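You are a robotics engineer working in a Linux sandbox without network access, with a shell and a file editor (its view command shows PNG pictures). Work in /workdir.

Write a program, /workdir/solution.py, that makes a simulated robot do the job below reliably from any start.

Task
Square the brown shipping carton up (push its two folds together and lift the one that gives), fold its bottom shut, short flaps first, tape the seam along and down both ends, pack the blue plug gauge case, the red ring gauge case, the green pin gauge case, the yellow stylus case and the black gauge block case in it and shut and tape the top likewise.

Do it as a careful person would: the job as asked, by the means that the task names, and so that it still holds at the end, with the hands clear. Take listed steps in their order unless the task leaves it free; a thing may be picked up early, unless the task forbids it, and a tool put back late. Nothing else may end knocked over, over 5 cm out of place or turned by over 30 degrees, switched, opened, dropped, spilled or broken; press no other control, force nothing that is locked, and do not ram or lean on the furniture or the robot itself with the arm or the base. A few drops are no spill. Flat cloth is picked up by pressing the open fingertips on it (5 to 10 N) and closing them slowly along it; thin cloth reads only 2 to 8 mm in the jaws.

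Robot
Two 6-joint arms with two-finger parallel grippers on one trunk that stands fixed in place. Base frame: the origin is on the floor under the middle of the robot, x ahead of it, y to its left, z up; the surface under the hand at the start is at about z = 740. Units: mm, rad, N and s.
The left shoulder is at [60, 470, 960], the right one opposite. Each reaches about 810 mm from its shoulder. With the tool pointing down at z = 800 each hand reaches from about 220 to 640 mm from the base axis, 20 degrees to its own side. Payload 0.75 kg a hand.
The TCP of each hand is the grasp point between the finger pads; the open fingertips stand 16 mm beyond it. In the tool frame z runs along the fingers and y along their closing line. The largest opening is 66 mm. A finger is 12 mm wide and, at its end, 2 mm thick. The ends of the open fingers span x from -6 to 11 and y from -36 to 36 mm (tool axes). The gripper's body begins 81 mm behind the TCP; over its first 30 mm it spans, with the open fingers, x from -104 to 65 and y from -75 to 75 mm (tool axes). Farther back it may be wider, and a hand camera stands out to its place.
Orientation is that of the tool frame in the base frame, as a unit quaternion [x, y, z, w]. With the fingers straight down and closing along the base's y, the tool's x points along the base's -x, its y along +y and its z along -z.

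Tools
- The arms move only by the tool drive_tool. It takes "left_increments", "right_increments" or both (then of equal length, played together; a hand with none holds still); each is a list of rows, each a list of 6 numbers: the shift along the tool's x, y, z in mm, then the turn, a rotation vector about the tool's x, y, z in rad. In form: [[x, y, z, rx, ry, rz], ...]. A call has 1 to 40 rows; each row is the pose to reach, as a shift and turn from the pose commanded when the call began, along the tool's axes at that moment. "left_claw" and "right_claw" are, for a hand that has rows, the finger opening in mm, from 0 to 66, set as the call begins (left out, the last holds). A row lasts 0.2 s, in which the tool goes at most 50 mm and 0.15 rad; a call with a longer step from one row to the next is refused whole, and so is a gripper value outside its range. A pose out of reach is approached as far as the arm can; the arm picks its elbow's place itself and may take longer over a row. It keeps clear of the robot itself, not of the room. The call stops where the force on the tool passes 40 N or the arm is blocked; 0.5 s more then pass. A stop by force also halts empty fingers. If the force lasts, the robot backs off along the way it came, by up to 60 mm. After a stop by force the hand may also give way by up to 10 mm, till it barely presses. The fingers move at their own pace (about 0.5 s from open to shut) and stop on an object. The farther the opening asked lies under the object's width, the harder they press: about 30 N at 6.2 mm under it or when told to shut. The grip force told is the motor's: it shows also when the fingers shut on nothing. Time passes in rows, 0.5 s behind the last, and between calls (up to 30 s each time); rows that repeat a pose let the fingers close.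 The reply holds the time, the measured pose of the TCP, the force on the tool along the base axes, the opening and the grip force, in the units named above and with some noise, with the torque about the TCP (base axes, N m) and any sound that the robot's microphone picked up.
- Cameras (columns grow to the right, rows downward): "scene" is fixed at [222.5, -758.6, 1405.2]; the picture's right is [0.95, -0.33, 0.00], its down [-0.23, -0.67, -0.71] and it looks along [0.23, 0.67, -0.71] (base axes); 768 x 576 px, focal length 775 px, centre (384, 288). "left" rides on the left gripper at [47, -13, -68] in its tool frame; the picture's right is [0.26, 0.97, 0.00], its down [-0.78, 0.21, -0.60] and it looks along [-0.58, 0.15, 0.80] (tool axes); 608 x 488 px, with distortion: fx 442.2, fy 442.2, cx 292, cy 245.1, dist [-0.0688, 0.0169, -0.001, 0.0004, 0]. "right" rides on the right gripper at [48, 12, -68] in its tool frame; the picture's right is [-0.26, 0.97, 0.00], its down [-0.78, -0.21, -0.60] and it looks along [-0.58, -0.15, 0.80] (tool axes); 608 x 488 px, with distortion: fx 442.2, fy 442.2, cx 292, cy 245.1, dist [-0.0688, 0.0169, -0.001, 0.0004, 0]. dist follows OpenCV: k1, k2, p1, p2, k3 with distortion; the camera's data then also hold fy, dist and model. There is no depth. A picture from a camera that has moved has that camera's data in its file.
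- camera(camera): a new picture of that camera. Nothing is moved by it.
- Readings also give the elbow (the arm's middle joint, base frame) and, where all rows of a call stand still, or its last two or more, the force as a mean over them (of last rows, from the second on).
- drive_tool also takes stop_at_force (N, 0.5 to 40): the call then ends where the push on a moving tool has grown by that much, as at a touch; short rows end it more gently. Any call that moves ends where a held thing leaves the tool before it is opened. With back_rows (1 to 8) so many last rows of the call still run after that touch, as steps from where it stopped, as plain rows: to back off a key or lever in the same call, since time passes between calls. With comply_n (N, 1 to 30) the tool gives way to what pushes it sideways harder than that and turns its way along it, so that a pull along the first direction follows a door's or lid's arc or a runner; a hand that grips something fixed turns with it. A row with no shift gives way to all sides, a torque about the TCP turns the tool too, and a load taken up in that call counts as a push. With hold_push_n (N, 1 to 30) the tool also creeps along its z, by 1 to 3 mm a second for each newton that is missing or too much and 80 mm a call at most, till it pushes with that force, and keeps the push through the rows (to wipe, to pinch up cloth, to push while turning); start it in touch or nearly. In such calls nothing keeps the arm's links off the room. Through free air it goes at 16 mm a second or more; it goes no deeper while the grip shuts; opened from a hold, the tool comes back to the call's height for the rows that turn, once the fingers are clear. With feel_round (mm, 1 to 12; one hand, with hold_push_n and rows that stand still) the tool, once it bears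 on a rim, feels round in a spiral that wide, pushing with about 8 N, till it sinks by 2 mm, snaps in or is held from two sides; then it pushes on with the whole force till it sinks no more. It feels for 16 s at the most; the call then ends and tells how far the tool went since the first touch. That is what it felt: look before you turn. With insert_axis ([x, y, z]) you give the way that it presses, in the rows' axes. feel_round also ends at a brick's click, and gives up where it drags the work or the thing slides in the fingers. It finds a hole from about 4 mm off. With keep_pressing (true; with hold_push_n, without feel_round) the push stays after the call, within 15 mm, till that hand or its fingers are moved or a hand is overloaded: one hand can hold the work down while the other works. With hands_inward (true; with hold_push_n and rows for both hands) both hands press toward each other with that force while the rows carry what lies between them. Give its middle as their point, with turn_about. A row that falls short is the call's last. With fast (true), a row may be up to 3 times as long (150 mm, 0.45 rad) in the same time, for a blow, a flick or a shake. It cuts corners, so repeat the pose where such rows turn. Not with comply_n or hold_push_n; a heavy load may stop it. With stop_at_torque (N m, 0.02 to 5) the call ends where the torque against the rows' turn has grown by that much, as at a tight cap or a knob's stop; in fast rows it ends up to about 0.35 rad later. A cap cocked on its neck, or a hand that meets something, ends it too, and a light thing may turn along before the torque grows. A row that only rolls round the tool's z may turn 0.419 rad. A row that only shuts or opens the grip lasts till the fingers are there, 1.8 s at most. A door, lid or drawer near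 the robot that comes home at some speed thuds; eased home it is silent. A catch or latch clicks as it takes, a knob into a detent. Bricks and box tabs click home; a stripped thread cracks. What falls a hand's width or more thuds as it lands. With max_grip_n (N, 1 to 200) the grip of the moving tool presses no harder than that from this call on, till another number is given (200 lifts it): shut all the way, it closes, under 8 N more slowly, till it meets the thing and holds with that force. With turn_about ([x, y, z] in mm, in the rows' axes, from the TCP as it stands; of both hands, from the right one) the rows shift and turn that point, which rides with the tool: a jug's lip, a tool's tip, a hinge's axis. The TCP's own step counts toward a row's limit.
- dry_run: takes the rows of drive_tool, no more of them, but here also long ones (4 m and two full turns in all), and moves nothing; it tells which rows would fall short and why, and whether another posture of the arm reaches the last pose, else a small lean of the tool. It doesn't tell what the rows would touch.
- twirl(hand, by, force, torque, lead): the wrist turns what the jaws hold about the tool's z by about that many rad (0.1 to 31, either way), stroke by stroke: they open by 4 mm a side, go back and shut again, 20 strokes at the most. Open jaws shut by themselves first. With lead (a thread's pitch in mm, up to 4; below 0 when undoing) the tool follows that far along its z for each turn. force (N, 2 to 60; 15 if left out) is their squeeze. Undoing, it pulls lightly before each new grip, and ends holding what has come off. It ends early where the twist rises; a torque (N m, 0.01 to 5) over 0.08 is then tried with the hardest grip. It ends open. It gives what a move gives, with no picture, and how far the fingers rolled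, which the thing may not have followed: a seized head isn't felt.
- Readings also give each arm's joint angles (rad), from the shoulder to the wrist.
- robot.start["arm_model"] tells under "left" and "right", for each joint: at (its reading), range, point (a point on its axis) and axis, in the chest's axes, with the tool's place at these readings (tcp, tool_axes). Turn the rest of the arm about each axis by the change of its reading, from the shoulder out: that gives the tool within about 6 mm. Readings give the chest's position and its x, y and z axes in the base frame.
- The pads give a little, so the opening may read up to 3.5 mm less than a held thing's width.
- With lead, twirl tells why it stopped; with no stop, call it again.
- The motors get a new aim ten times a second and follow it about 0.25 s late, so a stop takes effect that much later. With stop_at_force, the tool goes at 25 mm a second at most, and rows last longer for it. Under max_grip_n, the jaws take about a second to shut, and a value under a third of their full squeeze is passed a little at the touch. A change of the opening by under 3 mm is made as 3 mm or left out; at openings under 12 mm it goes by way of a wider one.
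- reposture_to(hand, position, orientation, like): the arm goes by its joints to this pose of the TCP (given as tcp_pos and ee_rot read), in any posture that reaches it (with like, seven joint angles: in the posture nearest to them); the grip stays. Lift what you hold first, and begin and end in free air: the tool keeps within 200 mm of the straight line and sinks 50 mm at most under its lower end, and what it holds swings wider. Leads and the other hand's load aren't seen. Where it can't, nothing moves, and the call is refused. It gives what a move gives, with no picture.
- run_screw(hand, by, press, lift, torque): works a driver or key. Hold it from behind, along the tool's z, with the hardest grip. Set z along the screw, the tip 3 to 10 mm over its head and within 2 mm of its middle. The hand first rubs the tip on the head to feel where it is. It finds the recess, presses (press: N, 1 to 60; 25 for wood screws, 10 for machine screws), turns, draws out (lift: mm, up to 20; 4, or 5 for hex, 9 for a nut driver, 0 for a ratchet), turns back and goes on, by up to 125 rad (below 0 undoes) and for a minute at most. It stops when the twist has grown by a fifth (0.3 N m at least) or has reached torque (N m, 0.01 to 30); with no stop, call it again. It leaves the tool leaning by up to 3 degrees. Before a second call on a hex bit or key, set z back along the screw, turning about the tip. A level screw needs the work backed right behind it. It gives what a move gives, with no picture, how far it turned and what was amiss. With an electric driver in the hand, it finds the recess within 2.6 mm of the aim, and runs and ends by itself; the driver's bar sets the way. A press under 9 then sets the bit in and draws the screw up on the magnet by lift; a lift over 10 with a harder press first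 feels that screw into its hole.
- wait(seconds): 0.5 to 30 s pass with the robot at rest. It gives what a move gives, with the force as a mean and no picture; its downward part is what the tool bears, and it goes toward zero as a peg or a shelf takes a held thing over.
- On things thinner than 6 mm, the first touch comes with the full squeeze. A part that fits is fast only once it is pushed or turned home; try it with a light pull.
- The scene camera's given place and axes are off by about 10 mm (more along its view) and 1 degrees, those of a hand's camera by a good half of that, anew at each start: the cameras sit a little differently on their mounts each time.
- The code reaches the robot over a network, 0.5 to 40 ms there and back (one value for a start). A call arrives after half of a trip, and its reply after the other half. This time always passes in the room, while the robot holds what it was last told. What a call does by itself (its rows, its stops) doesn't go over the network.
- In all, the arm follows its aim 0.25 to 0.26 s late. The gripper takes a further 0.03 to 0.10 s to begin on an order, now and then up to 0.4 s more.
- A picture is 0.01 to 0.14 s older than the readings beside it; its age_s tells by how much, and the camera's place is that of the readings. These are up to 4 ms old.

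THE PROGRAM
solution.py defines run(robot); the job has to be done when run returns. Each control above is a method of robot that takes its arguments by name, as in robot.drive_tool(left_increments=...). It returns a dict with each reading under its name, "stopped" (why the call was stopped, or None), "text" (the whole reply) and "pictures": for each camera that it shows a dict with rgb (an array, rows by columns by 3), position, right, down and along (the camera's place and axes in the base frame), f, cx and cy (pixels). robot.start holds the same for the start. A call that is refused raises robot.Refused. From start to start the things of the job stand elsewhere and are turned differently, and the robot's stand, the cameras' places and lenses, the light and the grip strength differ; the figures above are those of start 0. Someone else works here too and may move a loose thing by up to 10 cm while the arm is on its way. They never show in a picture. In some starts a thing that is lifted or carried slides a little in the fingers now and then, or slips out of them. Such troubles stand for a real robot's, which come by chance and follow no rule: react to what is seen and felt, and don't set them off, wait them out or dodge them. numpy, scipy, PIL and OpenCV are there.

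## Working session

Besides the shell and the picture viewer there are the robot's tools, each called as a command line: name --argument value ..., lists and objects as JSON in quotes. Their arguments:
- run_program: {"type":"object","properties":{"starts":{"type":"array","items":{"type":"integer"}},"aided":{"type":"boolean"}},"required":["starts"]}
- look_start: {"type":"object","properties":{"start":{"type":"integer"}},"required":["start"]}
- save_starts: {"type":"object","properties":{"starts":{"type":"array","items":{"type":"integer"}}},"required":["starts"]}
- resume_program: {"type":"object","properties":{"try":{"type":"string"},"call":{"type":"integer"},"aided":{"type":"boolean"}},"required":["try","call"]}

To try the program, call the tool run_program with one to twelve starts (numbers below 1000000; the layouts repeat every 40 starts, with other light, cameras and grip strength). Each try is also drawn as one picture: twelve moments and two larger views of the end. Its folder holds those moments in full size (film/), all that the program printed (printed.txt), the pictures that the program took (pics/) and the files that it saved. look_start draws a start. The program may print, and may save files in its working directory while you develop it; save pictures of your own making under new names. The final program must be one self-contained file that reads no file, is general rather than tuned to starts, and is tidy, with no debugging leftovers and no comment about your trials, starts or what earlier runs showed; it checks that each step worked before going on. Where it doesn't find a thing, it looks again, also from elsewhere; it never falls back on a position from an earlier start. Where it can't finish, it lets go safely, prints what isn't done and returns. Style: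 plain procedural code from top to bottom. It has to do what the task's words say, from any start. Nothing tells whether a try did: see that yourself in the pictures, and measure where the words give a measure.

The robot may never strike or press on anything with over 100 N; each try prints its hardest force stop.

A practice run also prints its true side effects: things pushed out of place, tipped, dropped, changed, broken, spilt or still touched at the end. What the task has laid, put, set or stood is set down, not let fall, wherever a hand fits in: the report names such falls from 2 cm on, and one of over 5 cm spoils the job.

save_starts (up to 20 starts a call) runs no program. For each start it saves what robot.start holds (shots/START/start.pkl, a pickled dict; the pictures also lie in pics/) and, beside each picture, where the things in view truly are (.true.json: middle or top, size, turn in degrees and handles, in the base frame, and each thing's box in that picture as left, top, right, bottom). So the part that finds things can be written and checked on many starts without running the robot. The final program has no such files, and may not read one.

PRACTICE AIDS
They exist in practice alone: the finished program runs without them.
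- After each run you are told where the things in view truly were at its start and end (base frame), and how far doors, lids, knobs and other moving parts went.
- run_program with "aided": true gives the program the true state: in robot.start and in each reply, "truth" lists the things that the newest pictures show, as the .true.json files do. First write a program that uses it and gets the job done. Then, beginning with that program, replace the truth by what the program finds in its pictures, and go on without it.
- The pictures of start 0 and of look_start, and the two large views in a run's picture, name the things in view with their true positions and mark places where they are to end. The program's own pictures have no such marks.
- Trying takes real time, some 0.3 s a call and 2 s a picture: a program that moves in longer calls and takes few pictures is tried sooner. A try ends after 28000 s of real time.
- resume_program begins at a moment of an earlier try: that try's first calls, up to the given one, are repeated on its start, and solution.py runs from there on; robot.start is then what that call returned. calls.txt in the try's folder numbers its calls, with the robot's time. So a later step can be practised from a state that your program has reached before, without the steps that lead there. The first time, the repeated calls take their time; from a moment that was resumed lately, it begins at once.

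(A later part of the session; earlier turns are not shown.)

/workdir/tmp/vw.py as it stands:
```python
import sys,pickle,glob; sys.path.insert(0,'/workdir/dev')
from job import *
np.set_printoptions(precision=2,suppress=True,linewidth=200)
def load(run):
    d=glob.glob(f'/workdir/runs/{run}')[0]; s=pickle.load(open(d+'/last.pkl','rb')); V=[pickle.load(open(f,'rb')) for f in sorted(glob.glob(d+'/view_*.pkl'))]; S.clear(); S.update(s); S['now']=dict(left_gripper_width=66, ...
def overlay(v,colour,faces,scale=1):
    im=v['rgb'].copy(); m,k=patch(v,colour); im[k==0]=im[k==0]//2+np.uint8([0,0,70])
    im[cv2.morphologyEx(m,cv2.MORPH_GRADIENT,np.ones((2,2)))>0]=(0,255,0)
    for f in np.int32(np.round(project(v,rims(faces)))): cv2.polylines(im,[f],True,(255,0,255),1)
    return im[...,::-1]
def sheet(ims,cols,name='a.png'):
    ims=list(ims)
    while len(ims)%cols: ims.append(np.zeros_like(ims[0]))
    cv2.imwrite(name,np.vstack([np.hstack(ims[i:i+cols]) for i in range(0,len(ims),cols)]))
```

run_program --starts '[608,630,645,679]'

```text
start 608: the program ran to its end; ended at 1339 s after 494 calls; force stops 0; side effects: none; picture: runs/072_start608/film.png
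truly, at the start (base frame, mm): blue plug gauge case middle [422.0, 284.0, 758.0], turned -109.0 degrees; brown shipping carton inside top [296.0, -36.0, 823.0], turned -83.0 degrees; red ring gauge case middle [414.0, 196.0, 759.0], turned -109.0 degrees; green pin gauge case middle [260.0, 248.0, 760.0], turned -109.0 degrees; yellow stylus case middle [302.0, 324.0, 757.0], turned -109.0 degrees; black gauge block case middle [336.0, 222.0, 758.0], turned -109.0 degrees; brown shipping carton left wall middle [336.0, 5.0, 748.0], turned to 2.0 degrees (shut 90.0, open 0.0); brown shipping carton left top flap middle [423.0, 15.0, 748.0], turned to 0.0 degrees (shut 90.0, open 0.0); brown shipping carton front top flap middle [431.0, -19.0, 742.0], turned to 0.0 degrees (shut 90.0, open 0.0); brown shipping carton left bottom flap middle [249.0, -6.0, 748.0], turned to 0.0 degrees (shut 90.0, open 0.0); grey outgoing tray middle [349.0, 260.0, 748.0], turned -109.0 degrees; brown shipping carton front bottom flap middle [250.0, -41.0, 742.0], turned to 0.0 degrees (shut 90.0, open 0.0); brown shipping carton back wall middle [360.0, -189.0, 751.0], turned to 178.0 degrees (shut 90.0, open 0.0); brown shipping carton back top flap middle [450.0, -178.0, 751.0], turned to 0.0 degrees (shut 90.0, open 0.0); brown shipping carton back bottom flap middle [269.0, -200.0, 751.0], turned to 0.0 degrees (shut 90.0, open 0.0); brown shipping carton right wall middle [364.0, -224.0, 745.0], turned to 2.0 degrees (shut 90.0, open 0.0)
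truly, at the end (base frame, mm): brown shipping carton middle [469.0, -152.0, 792.0], turned -89.0 degrees; yellow polishing cloth middle [351.0, -633.0, 759.0], its own corners [[295.0, -635.0, 741.0], [350.0, -715.0, 741.0], [401.0, -712.0, 745.0], [340.0, -494.0, 741.0]], 27% lying open; grey outgoing tray middle [349.0, 260.0, 748.0], turned -109.0 degrees; red tape gun middle [359.0, -376.0, 769.0], turned -13.0 degrees; brown shipping carton right wall middle [388.0, -271.0, 792.0], turned to 89.5 degrees (shut 90.0, open 0.0)
truly, parts that move: brown shipping carton left wall turns from 90 (shut) to 0 (open) degrees: 2 at the start, 2 to 135 on the way, 89.5 at the end; brown shipping carton left top flap turns from 90 (shut) to 0 (open) degrees: 0 at the start, 0 to 158.2 on the way, 96.8 at the end; brown shipping carton front top flap turns from 90 (shut) to 0 (open) degrees: 0 at the start, -33.1 to 90.7 on the way, 90.4 at the end; brown shipping carton left bottom flap turns from 90 (shut) to 0 (open) degrees: 0 at the start, 0 to 156.8 on the way, 89.7 at the end; brown shipping carton front bottom flap turns from 90 (shut) to 0 (open) degrees: 0 at the start, 0 to 90.8 on the way, 90 at the end; brown shipping carton back wall turns from 90 (shut) to 0 (open) degrees: 178 at the start, 45 to 178 on the way, 90.5 at the end; brown shipping carton back top flap turns from 90 (shut) to 0 (open) degrees: 0 at the start, -30.4 to 90.8 on the way, 90.7 at the end; brown shipping carton back bottom flap turns from 90 (shut) to 0 (open) degrees: 0 at the start, -12.6 to 90.7 on the way, 90 at the end
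The carton is packed and taped.

start 630: the program ran to its end; ended at 1322 s after 478 calls; force stops 0; side effects: none; picture: runs/072_start630/film.png
truly, at the start (base frame, mm): brown shipping carton middle [360.0, -50.0, 742.0], turned -90.0 degrees; blue plug gauge case middle [405.0, 262.0, 758.0], turned -95.0 degrees; brown shipping carton inside top [315.0, -50.0, 823.0], turned -90.0 degrees; red ring gauge case middle [417.0, 174.0, 759.0], turned -95.0 degrees; green pin gauge case middle [256.0, 188.0, 760.0], turned -95.0 degrees; yellow stylus case middle [278.0, 272.0, 757.0], turned -95.0 degrees; black gauge block case middle [336.0, 181.0, 758.0], turned -95.0 degrees; brown shipping carton left wall middle [360.0, -15.0, 748.0], turned to 2.0 degrees (shut 90.0, open 0.0); brown shipping carton left bottom flap middle [273.0, -15.0, 748.0], turned to 0.0 degrees (shut 90.0, open 0.0); brown shipping carton front bottom flap middle [269.0, -50.0, 742.0], turned to 0.0 degrees (shut 90.0, open 0.0); brown shipping carton left top flap middle [447.0, -15.0, 748.0], turned to 0.0 degrees (shut 90.0, open 0.0); brown shipping carton front top flap middle [451.0, -50.0, 742.0], turned to 0.0 degrees (shut 90.0, open 0.0); brown shipping carton back wall middle [360.0, -210.0, 751.0], turned to 178.0 degrees (shut 90.0, open 0.0); brown shipping carton back bottom flap middle [269.0, -210.0, 751.0], turned to 0.0 degrees (shut 90.0, open 0.0); brown shipping carton back top flap middle [451.0, -210.0, 751.0], turned to 0.0 degrees (shut 90.0, open 0.0); grey outgoing tray middle [339.0, 221.0, 748.0], turned -95.0 degrees
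truly, at the end (base frame, mm): brown shipping carton middle [461.0, -158.0, 792.0], turned -88.0 degrees; yellow polishing cloth middle [350.0, -683.0, 759.0], its own corners [[295.0, -685.0, 741.0], [350.0, -765.0, 741.0], [401.0, -762.0, 745.0], [339.0, -544.0, 741.0]], 27% lying open; grey outgoing tray middle [339.0, 221.0, 748.0], turned -95.0 degrees; red tape gun middle [385.0, -422.0, 769.0], turned -1.0 degrees; brown shipping carton right wall middle [384.0, -279.0, 792.0], turned to 88.5 degrees (shut 90.0, open 0.0)
truly, parts that move: brown shipping carton left wall turns from 90 (shut) to 0 (open) degrees: 2 at the start, 2 to 135 on the way, 88.5 at the end; brown shipping carton left bottom flap turns from 90 (shut) to 0 (open) degrees: 0 at the start, 0 to 154.4 on the way, 89.7 at the end; brown shipping carton front bottom flap turns from 90 (shut) to 0 (open) degrees: 0 at the start, 0 to 90.6 on the way, 90 at the end; brown shipping carton left top flap turns from 90 (shut) to 0 (open) degrees: 0 at the start, 0 to 157.8 on the way, 96.2 at the end; brown shipping carton front top flap turns from 90 (shut) to 0 (open) degrees: 0 at the start, -32.8 to 90.5 on the way, 90.3 at the end; brown shipping carton back wall turns from 90 (shut) to 0 (open) degrees: 178 at the start, 45 to 178 on the way, 91.5 at the end; brown shipping carton back bottom flap turns from 90 (shut) to 0 (open) degrees: 0 at the start, -13.2 to 90.6 on the way, 90 at the end; brown shipping carton back top flap turns from 90 (shut) to 0 (open) degrees: 0 at the start, -28.4 to 90.7 on the way, 90.6 at the end
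The carton is packed and taped.

start 645: the program ran to its end; ended at 1691 s after 725 calls; force stops 0; side effects: rp gun is still touched; picture: runs/072_start645/film.png
truly, at the start (base frame, mm): brown shipping carton middle [453.0, -106.0, 742.0], turned -106.0 degrees; blue plug gauge case middle [542.0, 206.0, 758.0], turned -90.0 degrees; brown shipping carton inside top [410.0, -94.0, 823.0], turned -106.0 degrees; red ring gauge case middle [562.0, 120.0, 759.0], turned -90.0 degrees; green pin gauge case middle [400.0, 120.0, 760.0], turned -90.0 degrees; yellow stylus case middle [415.0, 206.0, 757.0], turned -90.0 degrees; black gauge block case middle [480.0, 120.0, 758.0], turned -90.0 degrees; brown shipping carton back bottom flap middle [322.0, -236.0, 751.0], turned to 0.0 degrees (shut 90.0, open 0.0); brown shipping carton front bottom flap middle [365.0, -82.0, 742.0], turned to 0.0 degrees (shut 90.0, open 0.0); brown shipping carton left bottom flap middle [378.0, -49.0, 748.0], turned to 0.0 degrees (shut 90.0, open 0.0); brown shipping carton right bottom flap middle [317.0, -271.0, 745.0], turned to -0.0 degrees (shut 90.0, open 0.0); brown shipping carton back wall middle [410.0, -260.0, 751.0], turned to 178.0 degrees (shut 90.0, open 0.0); brown shipping carton left wall middle [463.0, -72.0, 748.0], turned to 2.0 degrees (shut 90.0, open 0.0); brown shipping carton right wall middle [401.0, -294.0, 745.0], turned to 2.0 degrees (shut 90.0, open 0.0); brown shipping carton back top flap middle [498.0, -285.0, 751.0], turned to 0.0 degrees (shut 90.0, open 0.0); brown shipping carton front top flap middle [541.0, -131.0, 742.0], turned to 0.0 degrees (shut 90.0, open 0.0)
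truly, at the end (base frame, mm): brown shipping carton middle [465.0, -161.0, 792.0], turned -92.0 degrees; yellow stylus case middle [413.0, -164.0, 788.0], turned 177.0 degrees; brown shipping carton right top flap middle [380.0, -237.0, 835.0], turned to 95.7 degrees (shut 90.0, open 0.0); brown shipping carton left top flap middle [386.0, -84.0, 836.0], turned to 94.5 degrees (shut 90.0, open 0.0); brown shipping carton right wall middle [379.0, -277.0, 792.0], turned to 88.7 degrees (shut 90.0, open 0.0); brown shipping carton left wall middle [387.0, -43.0, 792.0], turned to 88.7 degrees (shut 90.0, open 0.0); brown shipping carton back top flap middle [334.0, -160.0, 867.0], turned to 53.4 degrees (shut 90.0, open 0.0); brown shipping carton front top flap middle [432.0, -160.0, 867.0], turned to 53.4 degrees (shut 90.0, open 0.0); red tape gun middle [223.0, -324.0, 739.0], turned 109.0 degrees; grey outgoing tray middle [480.0, 160.0, 748.0], turned -90.0 degrees; brown shipping carton right bottom flap middle [380.0, -236.0, 745.0], turned to 89.7 degrees (shut 90.0, open 0.0); brown shipping carton left bottom flap middle [386.0, -84.0, 745.0], turned to 89.7 degrees (shut 90.0, open 0.0); brown shipping carton back wall middle [301.0, -159.0, 792.0], turned to 91.3 degrees (shut 90.0, open 0.0); yellow polishing cloth middle [450.0, -733.0, 759.0], its own corners [[395.0, -735.0, 741.0], [450.0, -815.0, 741.0], [501.0, -812.0, 745.0], [439.0, -594.0, 741.0]], 27% lying open
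truly, parts that move: brown shipping carton back bottom flap turns from 90 (shut) to 0 (open) degrees: 0 at the start, -12.9 to 90.6 on the way, 90 at the end; brown shipping carton front bottom flap turns from 90 (shut) to 0 (open) degrees: 0 at the start, -1.4 to 90.6 on the way, 90 at the end; brown shipping carton left bottom flap turns from 90 (shut) to 0 (open) degrees: 0 at the start, 0 to 151.5 on the way, 89.7 at the end; brown shipping carton right bottom flap turns from 90 (shut) to 0 (open) degrees: -0 at the start, -0 to 159.8 on the way, 89.7 at the end; brown shipping carton back wall turns from 90 (shut) to 0 (open) degrees: 178 at the start, 45 to 178 on the way, 91.3 at the end; brown shipping carton left wall turns from 90 (shut) to 0 (open) degrees: 2 at the start, 2 to 135 on the way, 88.7 at the end; brown shipping carton right wall turns from 90 (shut) to 0 (open) degrees: 2 at the start, 2 to 135 on the way, 88.7 at the end; brown shipping carton back top flap turns from 90 (shut) to 0 (open) degrees: 0 at the start, -29.9 to 90.5 on the way, 53.4 at the end
Trouble while trying to pack the green case: the green case has been moved
Trouble while trying to pack the green case: stopped in row 6 (right hand): the held thing left the tool; the commanded pose is now the measured one
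Trouble while trying to tape the seam: stopped in row 20 (right hand): the held thing left the tool; the commanded pose is now the measured one
Trouble while trying to tape the seam: right hand out of reach, approached as far as the arm can
Trouble while trying to tape the seam: the tape gun is not to be seen
Trouble while trying to tape the seam: the tape gun is not to be seen
Trouble while trying to tape the seam: the tape gun is not to be seen
Not done: tape the seam; put the tape gun back; take the hands clear

start 679: the program ran to its end; ended at 1401 s after 552 calls; force stops 0; side effects: none; picture: runs/072_start679/film.png
truly, at the start (base frame, mm): brown shipping carton middle [410.0, -100.0, 742.0], turned -90.0 degrees; blue plug gauge case middle [492.0, 206.0, 758.0], turned -90.0 degrees; brown shipping carton inside top [365.0, -100.0, 823.0], turned -90.0 degrees; red ring gauge case middle [512.0, 120.0, 759.0], turned -90.0 degrees; green pin gauge case middle [350.0, 120.0, 760.0], turned -90.0 degrees; yellow stylus case middle [365.0, 206.0, 757.0], turned -90.0 degrees; black gauge block case middle [430.0, 120.0, 758.0], turned -90.0 degrees; brown shipping carton back wall middle [410.0, -260.0, 751.0], turned to 178.0 degrees (shut 90.0, open 0.0); grey outgoing tray middle [430.0, 160.0, 748.0], turned -90.0 degrees; brown shipping carton back bottom flap middle [319.0, -260.0, 751.0], turned to 0.0 degrees (shut 90.0, open 0.0); brown shipping carton front bottom flap middle [319.0, -100.0, 742.0], turned to 0.0 degrees (shut 90.0, open 0.0); brown shipping carton left wall middle [410.0, -65.0, 748.0], turned to 2.0 degrees (shut 90.0, open 0.0); brown shipping carton back top flap middle [501.0, -260.0, 751.0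], turned to 0.0 degrees (shut 90.0, open 0.0); brown shipping carton left bottom flap middle [323.0, -65.0, 748.0], turned to 0.0 degrees (shut 90.0, open 0.0); brown shipping carton front top flap middle [501.0, -100.0, 742.0], turned to 0.0 degrees (shut 90.0, open 0.0); brown shipping carton left top flap middle [497.0, -65.0, 748.0], turned to 0.0 degrees (shut 90.0, open 0.0)
truly, at the end (base frame, mm): brown shipping carton middle [474.0, -166.0, 792.0], turned -90.0 degrees; yellow polishing cloth middle [400.0, -733.0, 759.0], its own corners [[345.0, -735.0, 741.0], [400.0, -815.0, 741.0], [451.0, -812.0, 745.0], [389.0, -594.0, 741.0]], 27% lying open; red tape gun middle [437.0, -475.0, 769.0], turned -1.0 degrees; grey outgoing tray middle [430.0, 160.0, 748.0], turned -90.0 degrees; brown shipping carton right wall middle [392.0, -284.0, 792.0], turned to 88.6 degrees (shut 90.0, open 0.0); brown shipping carton right top flap middle [391.0, -244.0, 834.0], turned to 97.6 degrees (shut 90.0, open 0.0)
truly, parts that move: brown shipping carton back wall turns from 90 (shut) to 0 (open) degrees: 178 at the start, 45 to 178 on the way, 91.4 at the end; brown shipping carton back bottom flap turns from 90 (shut) to 0 (open) degrees: 0 at the start, -13.1 to 90.6 on the way, 90 at the end; brown shipping carton front bottom flap turns from 90 (shut) to 0 (open) degrees: 0 at the start, 0 to 90.6 on the way, 90 at the end; brown shipping carton left wall turns from 90 (shut) to 0 (open) degrees: 2 at the start, 2 to 135 on the way, 88.5 at the end; brown shipping carton back top flap turns from 90 (shut) to 0 (open) degrees: 0 at the start, -28.7 to 90.6 on the way, 90.6 at the end; brown shipping carton left bottom flap turns from 90 (shut) to 0 (open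) degrees: 0 at the start, 0 to 153.5 on the way, 89.7 at the end; brown shipping carton front top flap turns from 90 (shut) to 0 (open) degrees: 0 at the start, -33.4 to 90.5 on the way, 90.2 at the end; brown shipping carton left top flap turns from 90 (shut) to 0 (open) degrees: 0 at the start, 0 to 154.1 on the way, 94 at the end
Trouble while trying to pack the red case: stopped in row 6 (left hand): the held thing left the tool; the commanded pose is now the measured one
Trouble while trying to pack the red case: stopped in row 5 (right hand): the held thing left the tool; the commanded pose is now the measured one
Trouble while trying to pack the red case: stopped in row 6 (right hand): the held thing left the tool; the commanded pose is now the measured one
The carton is packed and taped.
```

View /workdir/runs/072_start645/film.png

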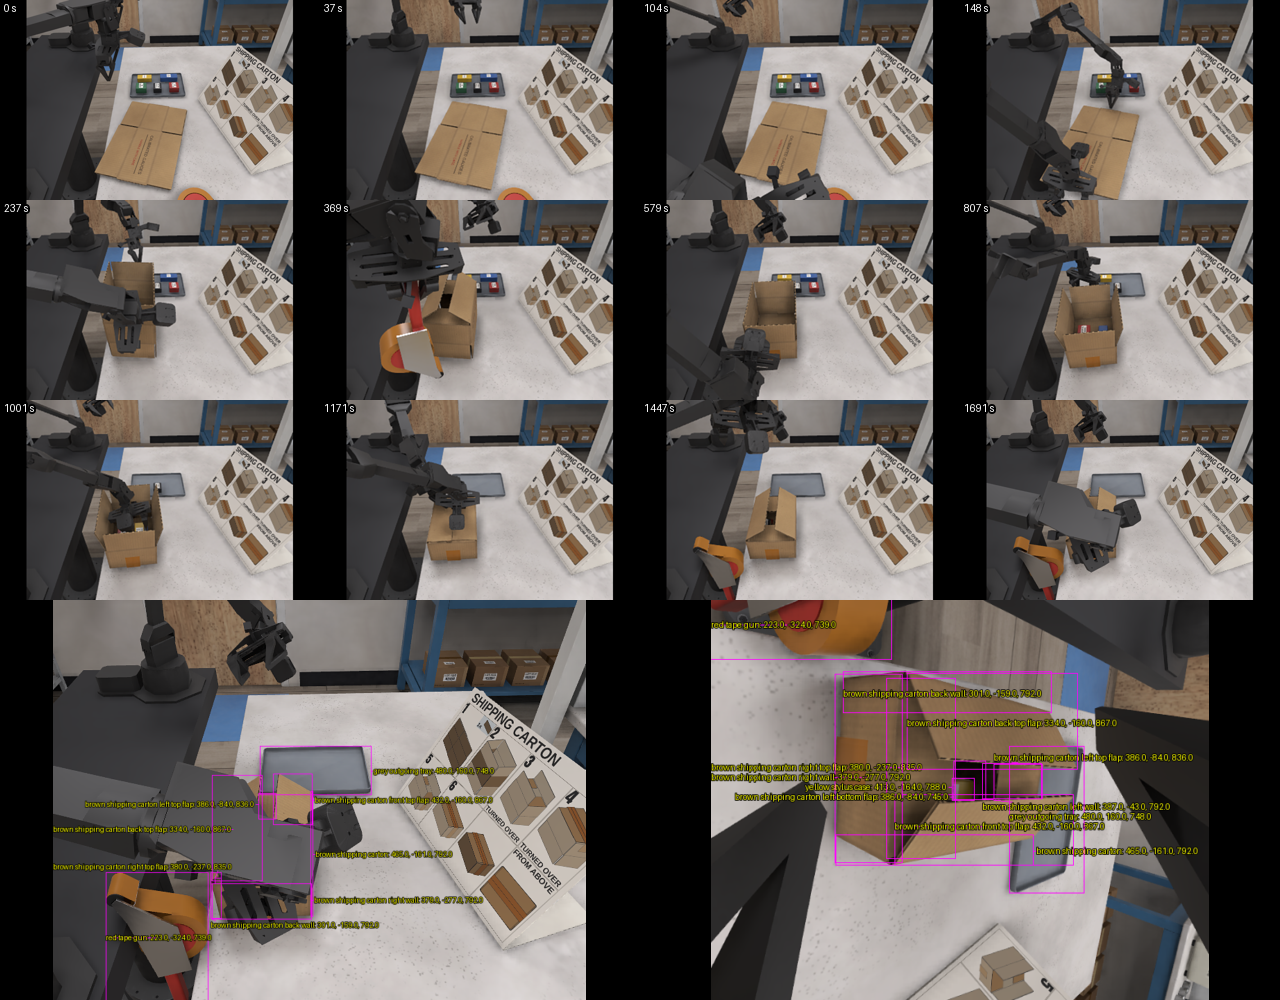

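```bash
cd /workdir; cp solution.py old/solution_072.py; grep -n -i -B4 -A2 "left the tool" runs/072_start645/calls.txt runs/072_start679/calls.txt | cut -c1-220 | head -50; head -5 runs/072_start679/calls.txt | cut -c1-300; ls runs/072_start679/film runs/072_start679/pics | head -30
```

```text
1 0.8 s reposture_to
2 1.5 s reposture_to
3 5.2 s drive_tool
4 8.6 s drive_tool
5 12.4 s drive_tool
runs/072_start679/film:
00_0s.png
01_39s.png
02_84s.png
03_129s.png
04_217s.png
05_330s.png
06_466s.png
07_651s.png
08_898s.png
09_1052s.png
10_1242s.png
11_1401s.png

runs/072_start679/pics:
000_left.json
000_left.png
000_right.json
000_right.png
000_scene.json
000_scene.png
008_left.json
008_left.png
010_left.json
010_left.png
013_left.json
013_left.png
015_left.json
015_left.png
018_left.json
```

```bash
cd /workdir; for r in 070_start57 070_start61; do echo "--- $r"; grep -B9 -m1 "left the tool" runs/$r/trace.txt | cut -c1-110,150-260; done; grep -l "left the tool" runs/*/trace.txt; awk '{print $1,$2,$4}' runs/072_start645/calls.txt | sed -n '470,520p' | tr '\n' ';'
```

```text
--- 070_start57
#157 strip<tape_up l[394 -85 970] e[-3 -1 -1] F[0 0 -4] w66   | BBF=90 FBF=90 LBF=93 LW=88 RBF=97 M[394 -156 8 rock2 rel[289 -4 -11]
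   . 157 heard rip, rip, riprip | rip, rip | snap
#158 hang_gun<tape_up r[360 -432 910] e[0 0 0] F[-4 0 -9] w22   | BBF=90 FBF=90 LBF=93 LW=88 RBF=97 M[394 -15632 rock2 rel[290 -28 -9]
#160 measure_gun<hang_gun r[361 -433 910] e[1 -1 0] F[-3 1 -8] w22   | BBF=90 FBF=90 LBF=93 LW=88 RBF=97 M[3944] sw31 rock2 rel[300 -14 -9]
#162 measure_gun<hang_gun r[361 -432 910] e[1 0 0] F[-5 0 -10] w22   | BBF=90 FBF=90 LBF=93 LW=88 RBF=97 M[3944] sw31 rock2 rel[295 20 -9]
   . 163 held [32 248 -5 2 -1] 0.82 [110 340 130] roller[386 -452 914] sw31 rock2 rel[295 20 -9]
   . 167 locate flaps [391 -156] [-4 86 90 90 90 90] q0.80 | BBF=90 FBF=90 LBF=93 LW=88 RBF=97 M[394 -156 871]
   . 167 seam 0.17754333 -0.5 -1.15
#169 approach<strip l[339 -81 929] e[1 0 6] F[0 1 23] w0   | BBF=90 FBF=90 LBF=93 LW=88 RBF=97 M[394 -156 871]ck2 rel[295 20 -8]
#170 strip<tape_up r[330 -373 963] e[-66 -397 75] F[1 0 0] w0 stopped in row 28 (right hand): the held thing lF=90 LBF=93 LW=88 RBF=97 M[395 -156 871] y-5 t0,90 gun unseen
--- 070_start61
   . 166 held [26 251 -1 5 -2] 0.94 [-34 320 201] roller[401 -431 911] sw26 rock6 rel[256 28 -12]
   . 170 locate flaps [384 -176] [-3 87 90 90 90 90] q0.86 | BBF=90 FBF=90 LBF=96 LW=89 RBF=96 M[385 -174 871]
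   . 170 seam 0.16202386 0.0 -0.86
#172 approach<strip l[330 -101 930] e[1 1 7] F[-1 0 21] w0   | BBF=90 FBF=90 LBF=96 LW=89 RBF=96 M[386 -174 87rock6 rel[257 28 -12]
#173 strip<tape_up r[361 -360 991] e[-30 -364 102] F[3 -2 1] w23   | BBF=90 FBF=90 LBF=96 LW=89 RBF=96 M[386 - sw28 rock6 rel[209 -12 59]
#174 strip<tape_up r[388 5 886] e[-2 0 -3] F[-5 -8 -10] w23   | BBF=90 FBF=90 LBF=96 LW=89 RBF=96 M[386 -174 8rock6 rel[-156 -8 -40]
#175 listen<strip r[379 -141 925] e[11 172 11] F[3 5 8] w23  rip, rip, rip | BBF=90 FBF=90 LBF=96 LW=89 RBF=96115 934] sw27 rock-5 rel[-59 -6 11]
#176 listen<strip r[371 -283 915] e[3 30 0] F[1 1 5] w23  rip, rip, rip, rip, rip, rip | BBF=90 FBF=90 LBF=96 roller[376 -259 933] sw27 rock-6 rel[86 -5 10]
#177 listen<strip r[369 -314 914] e[2 -1 0] F[-3 4 -1] w23  rip | BBF=90 FBF=90 LBF=96 LW=89 RBF=96 M[386 -17426 rock-6 rel[117 -3 9]
#178 listen<strip r[368 -330 906] e[-2 -43 5] F[0 1 0] w0 stopped in row 8 (right hand): the held thing left tFBF=90 LBF=96 LW=89 RBF=96 M[386 -174 871] y-3 t0,90 gun unseen
runs/068_start118/trace.txt
runs/070_start57/trace.txt
runs/070_start61/trace.txt
470 1213.8 drive_tool;471 1222.4 drive_tool;472 1223.2 drive_tool;473 1228.0 drive_tool;474 1228.7 reposture_to;475 1229.4 reposture_to;476 1230.6 drive_tool;477 1234.7 drive_tool;478 1235.5 reposture_to;479 1236.8 drive_tool;480 1240.6 drive_tool;481 1243.7 drive_tool;482 1250.7 drive_tool;483 1253.9 drive_tool;484 1256.3 drive_tool;485 1256.3 camera;486 1256.4 camera;487 1259.6 drive_tool;488 1259.6 camera;489 1261.8 drive_tool;490 1261.9 camera;491 1265.4 drive_tool;492 1265.4 camera;493 1267.7 drive_tool;494 1267.8 camera;495 1271.7 drive_tool;496 1272.5 reposture_to;497 1273.2 reposture_to;498 1274.3 drive_tool;499 1275.1 drive_tool;500 1275.8 reposture_to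;501 1276.6 reposture_to;502 1277.7 drive_tool;503 1281.8 drive_tool;504 1288.2 drive_tool;505 1290.8 drive_tool;506 1294.0 drive_tool;507 1296.4 drive_tool;508 1296.4 camera;509 1296.4 camera;510 1299.4 drive_tool;511 1299.4 camera;512 1304.3 drive_tool;513 1304.3 camera;514 1306.0 drive_tool;515 1306.1 camera;516 1308.1 drive_tool;517 1308.1 camera;518 1309.9 drive_tool;519 1310.0 camera;520 1313.5 drive_tool;
```

```bash
cd /workdir; awk '{print $1,$2,$4}' runs/072_start679/calls.txt | sed -n '265,400p' | sed 's/drive_tool/d/; s/reposture_to/REPOST/; s/camera/C/' | tr '\n' ';'; grep -h -B6 -A3 "left the tool" runs/06[4-9]*/trace.txt | cut -c1-200 | head -40
```

```text
265 671.1 REPOST;266 672.2 d;267 674.5 d;268 675.7 d;269 683.5 d;270 686.9 d;271 688.9 d;272 689.0 C;273 689.0 C;274 691.6 d;275 691.6 C;276 694.2 d;277 694.2 C;278 698.7 d;279 698.7 C;280 701.3 d;281 709.8 d;282 710.9 d;283 711.0 C;284 713.3 d;285 715.0 d;286 717.0 d;287 719.2 d;288 720.7 d;289 722.0 d;290 723.6 d;291 725.3 d;292 732.9 d;293 739.7 d;294 739.7 C;295 741.9 d;296 742.7 d;297 743.5 d;298 744.2 d;299 745.9 d;300 747.9 d;301 748.6 REPOST;302 749.4 REPOST;303 750.5 d;304 753.8 d;305 754.6 REPOST;306 755.7 d;307 759.9 d;308 765.4 d;309 767.2 d;310 770.6 d;311 772.5 d;312 772.6 C;313 772.6 C;314 774.8 d;315 774.8 C;316 777.4 d;317 777.5 C;318 781.5 d;319 781.5 C;320 786.5 d;321 793.4 d;322 793.5 C;323 795.7 d;324 796.4 d;325 798.2 d;326 800.4 d;327 801.2 REPOST;328 801.9 REPOST;329 803.0 d;330 806.4 d;331 807.1 REPOST;332 808.2 d;333 812.4 d;334 818.0 d;335 819.7 d;336 823.1 d;337 825.1 d;338 825.1 C;339 825.1 C;340 827.4 d;341 827.4 C;342 830.0 d;343 830.0 C;344 834.1 d;345 834.2 C;346 839.2 d;347 845.4 d;348 845.4 C;349 847.6 d;350 848.3 d;351 850.0 d;352 851.8 d;353 857.0 d;354 860.3 d;355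 862.0 d;356 863.6 d;357 865.5 d;358 865.5 C;359 867.9 d;360 871.5 d;361 877.9 d;362 877.9 C;363 880.1 d;364 881.8 d;365 883.5 d;366 887.7 d;367 889.2 d;368 890.5 d;369 892.1 d;370 893.8 d;371 898.2 d;372 905.0 d;373 905.0 C;374 907.2 d;375 907.9 d;376 908.6 d;377 909.4 d;378 911.1 d;379 913.0 d;380 917.0 d;381 920.4 d;382 922.1 d;383 923.6 d;384 925.6 d;385 925.6 C;386 927.9 d;387 931.9 d;388 940.6 d;389 941.3 d;390 941.4 C;391 943.5 d;392 945.3 d;393 947.0 d;394 949.1 d;395 950.6 d;396 951.9 d;397 953.5 d;398 955.2 d;399 962.8 d;400 969.6 d;#350 put_case<relay l[317 20 747] e[-1 1 -2] F[1 -2 2] w66   | BBF=90 BTF=-12 FTF=-16 LBF=90 LW=89 M[382 -189 793] y2 t0,-90 
#351 put_case<relay l[318 19 809] e[0 0 -3] F[0 1 -3] w66   | BBF=90 BTF=-12 FTF=-16 LBF=90 LW=89 M[382 -189 793] y2 t0,-90 
   . 354 again green [-4 2 0] 0.79 [318 20 756] y30
#355 take_case<pack r[317 19 752] e[0 -1 0] F[2 2 2] w66   | BBF=90 BTF=-12 FBF=90 FTF=-16 LBF=90 LW=89 M[382 -189 793] y2 t0,-90 
#356 take_case<pack r[317 19 750] e[-1 -2 -2] F[-2 -6 3] w47   | BBF=90 BTF=-12 FBF=90 FTF=-16 LBF=90 LW=89 M[382 -189 793] y2 t0,-90 
#357 take_case<pack r[318 21 820] e[0 1 -2] F[-1 0 -5] w47   | BBF=90 BTF=-12 FBF=90 FTF=-16 LBF=90 LW=89 M[382 -189 793] y2 t0,-90 
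#358 put_case<pack r[348 10 964] e[-1 228 1] F[-2 -2 -2] w0 stopped in row 6 (right hand): the held thing left the tool; the comma thud | BBF=90 BTF=-12 FBF=90 FTF=-16 LBF=90 LW=89 M[382 -189 793] y2 
  !!  Trouble('stopped in row 6 (right hand): the held thing left the tool; the commanded pose is now the measured one') ['pack:607', 'put_case:573', 'travel:328', 'move:219', 'play:190']
#361 draw_back<recover r[348 9 965] e[0 -1 0] F[-4 -7 -3] w12   | BBF=90 BTF=-12 FBF=90 FTF=-16 LBF=90 LW=89 M[382 -189 793] y2 t0,-90 
#362 draw_back<recover r[339 5 1052] e[0 0 -2] F[-6 -10 -5] w12   | BBF=90 BTF=-12 FTF=-16 LBF=90 LW=89 M[382 -189 793] y2 t0,-90 
#364 draw_back<recover l[251 339 1057] e[0 0 0] F[0 1 0] w66   | BBF=90 BTF=-12 FTF=-16 LBF=90 LW=89 M[382 -189 793] y2 t0,-90 
```

```bash
cd /workdir; python3 - <<'E'
import re
r='runs/070_start400'
t={int(l.split()[0]):float(l.split()[1]) for l in open(r+'/calls.txt')}
on=0
for l in open(r+'/trace.txt'):
    if '=== step 5' in l: on=1
    if '=== step 6' in l: break
    m=re.match(r'#(\d+) (\S+)',l) or re.match(r'   \. (\d+) (\S+)',l)
    if on and m: print(m.group(1),m.group(2),round(t[int(m.group(1))]),end='; ')
E
echo; for r in 070_start57 070_start61 071_start524 071_start531 071_start556; do echo "-- $r"; python3 - $r <<'E'
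import sys,pickle,glob
s=pickle.load(open(f'/workdir/runs/{sys.argv[1]}/last.pkl','rb')); print('edge',round(s['edge']),'carton',s['carton'][:2].round(),'home',s['gun home'].round(1))
last=None
for f in sorted(glob.glob(f'/workdir/runs/{sys.argv[1]}/view_*.pkl')):
    v=pickle.load(open(f,'rb'))
    for t in v['truth'] or []:
        if 'gun' in t['name'] and 'measure' not in v['where'] and 'locate<strip' not in v['where']:
            k=(tuple(round(a/8) for a in t['centre']))
            if k!=last: print(v['n'],v['where'],t['centre'],t['handles'],t.get('yaw'),t.get('tilt'))
            last=k
E
grep -E "DROPPED|left the tool" runs/$r/trace.txt | grep '^#' | cut -c1-70; done
```

```text
126 gun 322; 128 again 327; 129 grip_gun<take_gun 329; 130 grip_gun<take_gun 330; 131 take_gun<tape_up 339; 132 take_gun<tape_up 340; 133 hang_gun<tape_up 345; 136 measure_gun<hang_gun 359; 138 measure_gun<hang_gun 364; 139 held 364; 143 locate 371; 145 approach<strip 379; 146 strip<tape_up 388; 147 strip<tape_up 391; 148 listen<strip 399; 149 listen<strip 402; 150 listen<strip 408; 151 listen<strip 410; 152 strip<tape_up 415; 153 strip<tape_up 417; 153 heard 417; 154 hang_gun<tape_up 418; 156 measure_gun<hang_gun 423; 158 measure_gun<hang_gun 428; 159 held 428; 163 locate 434; 163 seam 434; 165 approach<strip 440; 166 strip<tape_up 448; 167 strip<tape_up 455; 168 listen<strip 464; 169 listen<strip 472; 170 listen<strip 474; 171 listen<strip 480; 172 listen<strip 482; 173 strip<tape_up 487; 174 strip<tape_up 489; 174 heard 489; 175 lay 490; 176 lay_gun<tape_up 495; 177 lay_gun<tape_up 503; 178 lay_gun<tape_up 505; 179 release_gun<lay_gun 507; 180 release_gun<lay_gun 508; 182 gun 510; 186 locate 516; 186 seam 516; 188 tint 520; 190 tint 521; 
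-- 070_start57
edge 177 carton [ 390. -154.] home [ 421.  -501.1   -0. ]
6 survey [388.0, -507.0, 769.0] [[294.0, -521.0, 769.0]] -3.0 0
59 look<locate_gun [385.0, -551.0, 769.0] [[291.0, -565.0, 769.0]] -2.0 0
145 look<locate [346.0, -461.0, 1059.0] [[366.0, -442.0, 1150.0]] -108.0 96
165 look<locate [339.0, -455.0, 1057.0] [[357.0, -439.0, 1149.0]] -99.0 96
182 look<locate [239.0, -278.0, 812.0] [[161.0, -239.0, 850.0]] -26.0 90
#170 strip<tape_up r[330 -373 963] e[-66 -397 75] F[1 0 0] w0 stopped 
-- 070_start61
edge 180 carton [ 383. -175.] home [ 491.9 -594.     0. ]
6 survey [462.0, -597.0, 769.0] [[369.0, -616.0, 769.0]] 1.0 0
58 look<locate_gun [463.0, -640.0, 769.0] [[370.0, -661.0, 769.0]] 2.0 0
148 look<locate [346.0, -461.0, 1054.0] [[368.0, -450.0, 1146.0]] -148.0 91
168 look<locate [352.0, -454.0, 1051.0] [[367.0, -448.0, 1145.0]] -4.0 90
170 look<locate [353.0, -454.0, 1052.0] [[367.0, -448.0, 1145.0]] -8.0 90
190 look<locate [224.0, -326.0, 769.0] [[197.0, -235.0, 769.0]] -84.0 0
#178 listen<strip r[368 -330 906] e[-2 -43 5] F[0 1 0] w0 stopped in r
-- 071_start524
edge 279 carton [ 397. -149.] home [ 6.083e+02 -5.274e+02 -1.000e-01]
6 survey [556.0, -537.0, 769.0] [[461.0, -544.0, 769.0]] -6.0 0
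58 look<locate_gun [496.0, -582.0, 769.0] [[401.0, -591.0, 769.0]] -5.0 0
144 look<locate [332.0, -449.0, 1058.0] [[353.0, -443.0, 1151.0]] 166.0 88
164 look<locate [329.0, -445.0, 1056.0] [[343.0, -441.0, 1150.0]] 53.0 89
196 look<locate_gun [480.0, -585.0, 769.0] [[386.0, -593.0, 769.0]] -6.0 0
223 look<locate_gun [475.0, -583.0, 769.0] [[380.0, -592.0, 769.0]] -5.0 0
#203 take_gun<tape_up r[397 -590 771] e[-74 5 -282] F[0 -1 -1] w22 DRO
#236 measure_gun<hang_gun r[399 -422 912] e[3 2 2] F[-2 1 -3] w0 DROPP
-- 071_start531
edge 186 carton [ 438. -107.] home [ 4.272e+02 -4.981e+02 -2.000e-01]
6 survey [388.0, -499.0, 769.0] [[293.0, -493.0, 769.0]] -14.0 0
58 look<locate_gun [387.0, -544.0, 769.0] [[292.0, -538.0, 769.0]] -14.0 0
138 look<locate [318.0, -439.0, 1057.0] [[341.0, -430.0, 1149.0]] -153.0 91
169 look<locate [333.0, -259.0, 767.0] [[266.0, -191.0, 761.0]] -35.0 176
#157 measure_gun<hang_gun r[356 -418 912] e[1 1 2] F[-3 0 -4] w0 DROPP
-- 071_start556
edge 222 carton [ 387. -157.] home [ 5.861e+02 -5.249e+02 -1.000e-01]
6 survey [549.0, -529.0, 769.0] [[455.0, -541.0, 769.0]] -4.0 0
58 look<locate_gun [502.0, -573.0, 769.0] [[408.0, -584.0, 769.0]] -4.0 0
132 look<locate [339.0, -442.0, 1061.0] [[366.0, -438.0, 1152.0]] 166.0 86
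152 look<locate [345.0, -433.0, 1058.0] [[363.0, -434.0, 1152.0]] 107.0 86
181 look<locate_gun [486.0, -576.0, 769.0] [[391.0, -586.0, 769.0]] -4.0 0
203 look<locate [339.0, -442.0, 1064.0] [[363.0, -434.0, 1155.0]] -166.0 90
222 look<locate [265.0, -369.0, 807.0] [[182.0, -350.0, 851.0]] -1.0 148
287 look<seek_gun [268.0, -368.0, 807.0] [[185.0, -350.0, 850.0]] -1.0 148
#161 listen<strip r[382 -107 928] e[15 190 13] F[0 1 4] w22 DROPPED on
#210 strip<tape_up r[373 -430 917] e[-13 -449 28] F[-1 0 -2] w0 DROPPE
```

```bash
cd /workdir/tmp; cat > v10.py <<'E'
from vw import *
ims=[]
for r,ns in(('071_start531',(174,178,182)),('071_start556',(227,287,295)),('070_start57',(190,192,194))):
    V=load(r); V=[v for v in V if 'gun' in v['where'] and v['hand']=='right']
    print(r,[v['n'] for v in V][:40])
    for n in ns:
        v=min(V,key=lambda v:abs(v['n']-n)); ims.append(v['rgb'][...,::-1])
sheet(ims,3)
E
python3 v10.py
```

```text
071_start531 [49, 51, 58, 117, 119, 172, 174, 176, 178, 180, 182, 184, 186, 188, 190, 192, 194, 196, 198, 200, 202, 204, 206, 208, 210, 212, 214, 216, 218, 220, 222, 224, 226, 228, 230, 232, 234, 236, 238, 240]
071_start556 [49, 51, 58, 117, 119, 181, 183, 225, 227, 229, 245, 247, 249, 251, 253, 255, 257, 259, 261, 263, 265, 267, 269, 271, 273, 275, 277, 279, 281, 283, 285, 287, 289, 291, 293, 295, 297, 314, 316, 318]
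070_start57 [49, 51, 59, 131, 133, 185, 187, 189, 203, 205, 207, 221, 223, 225, 239, 241, 243]
```

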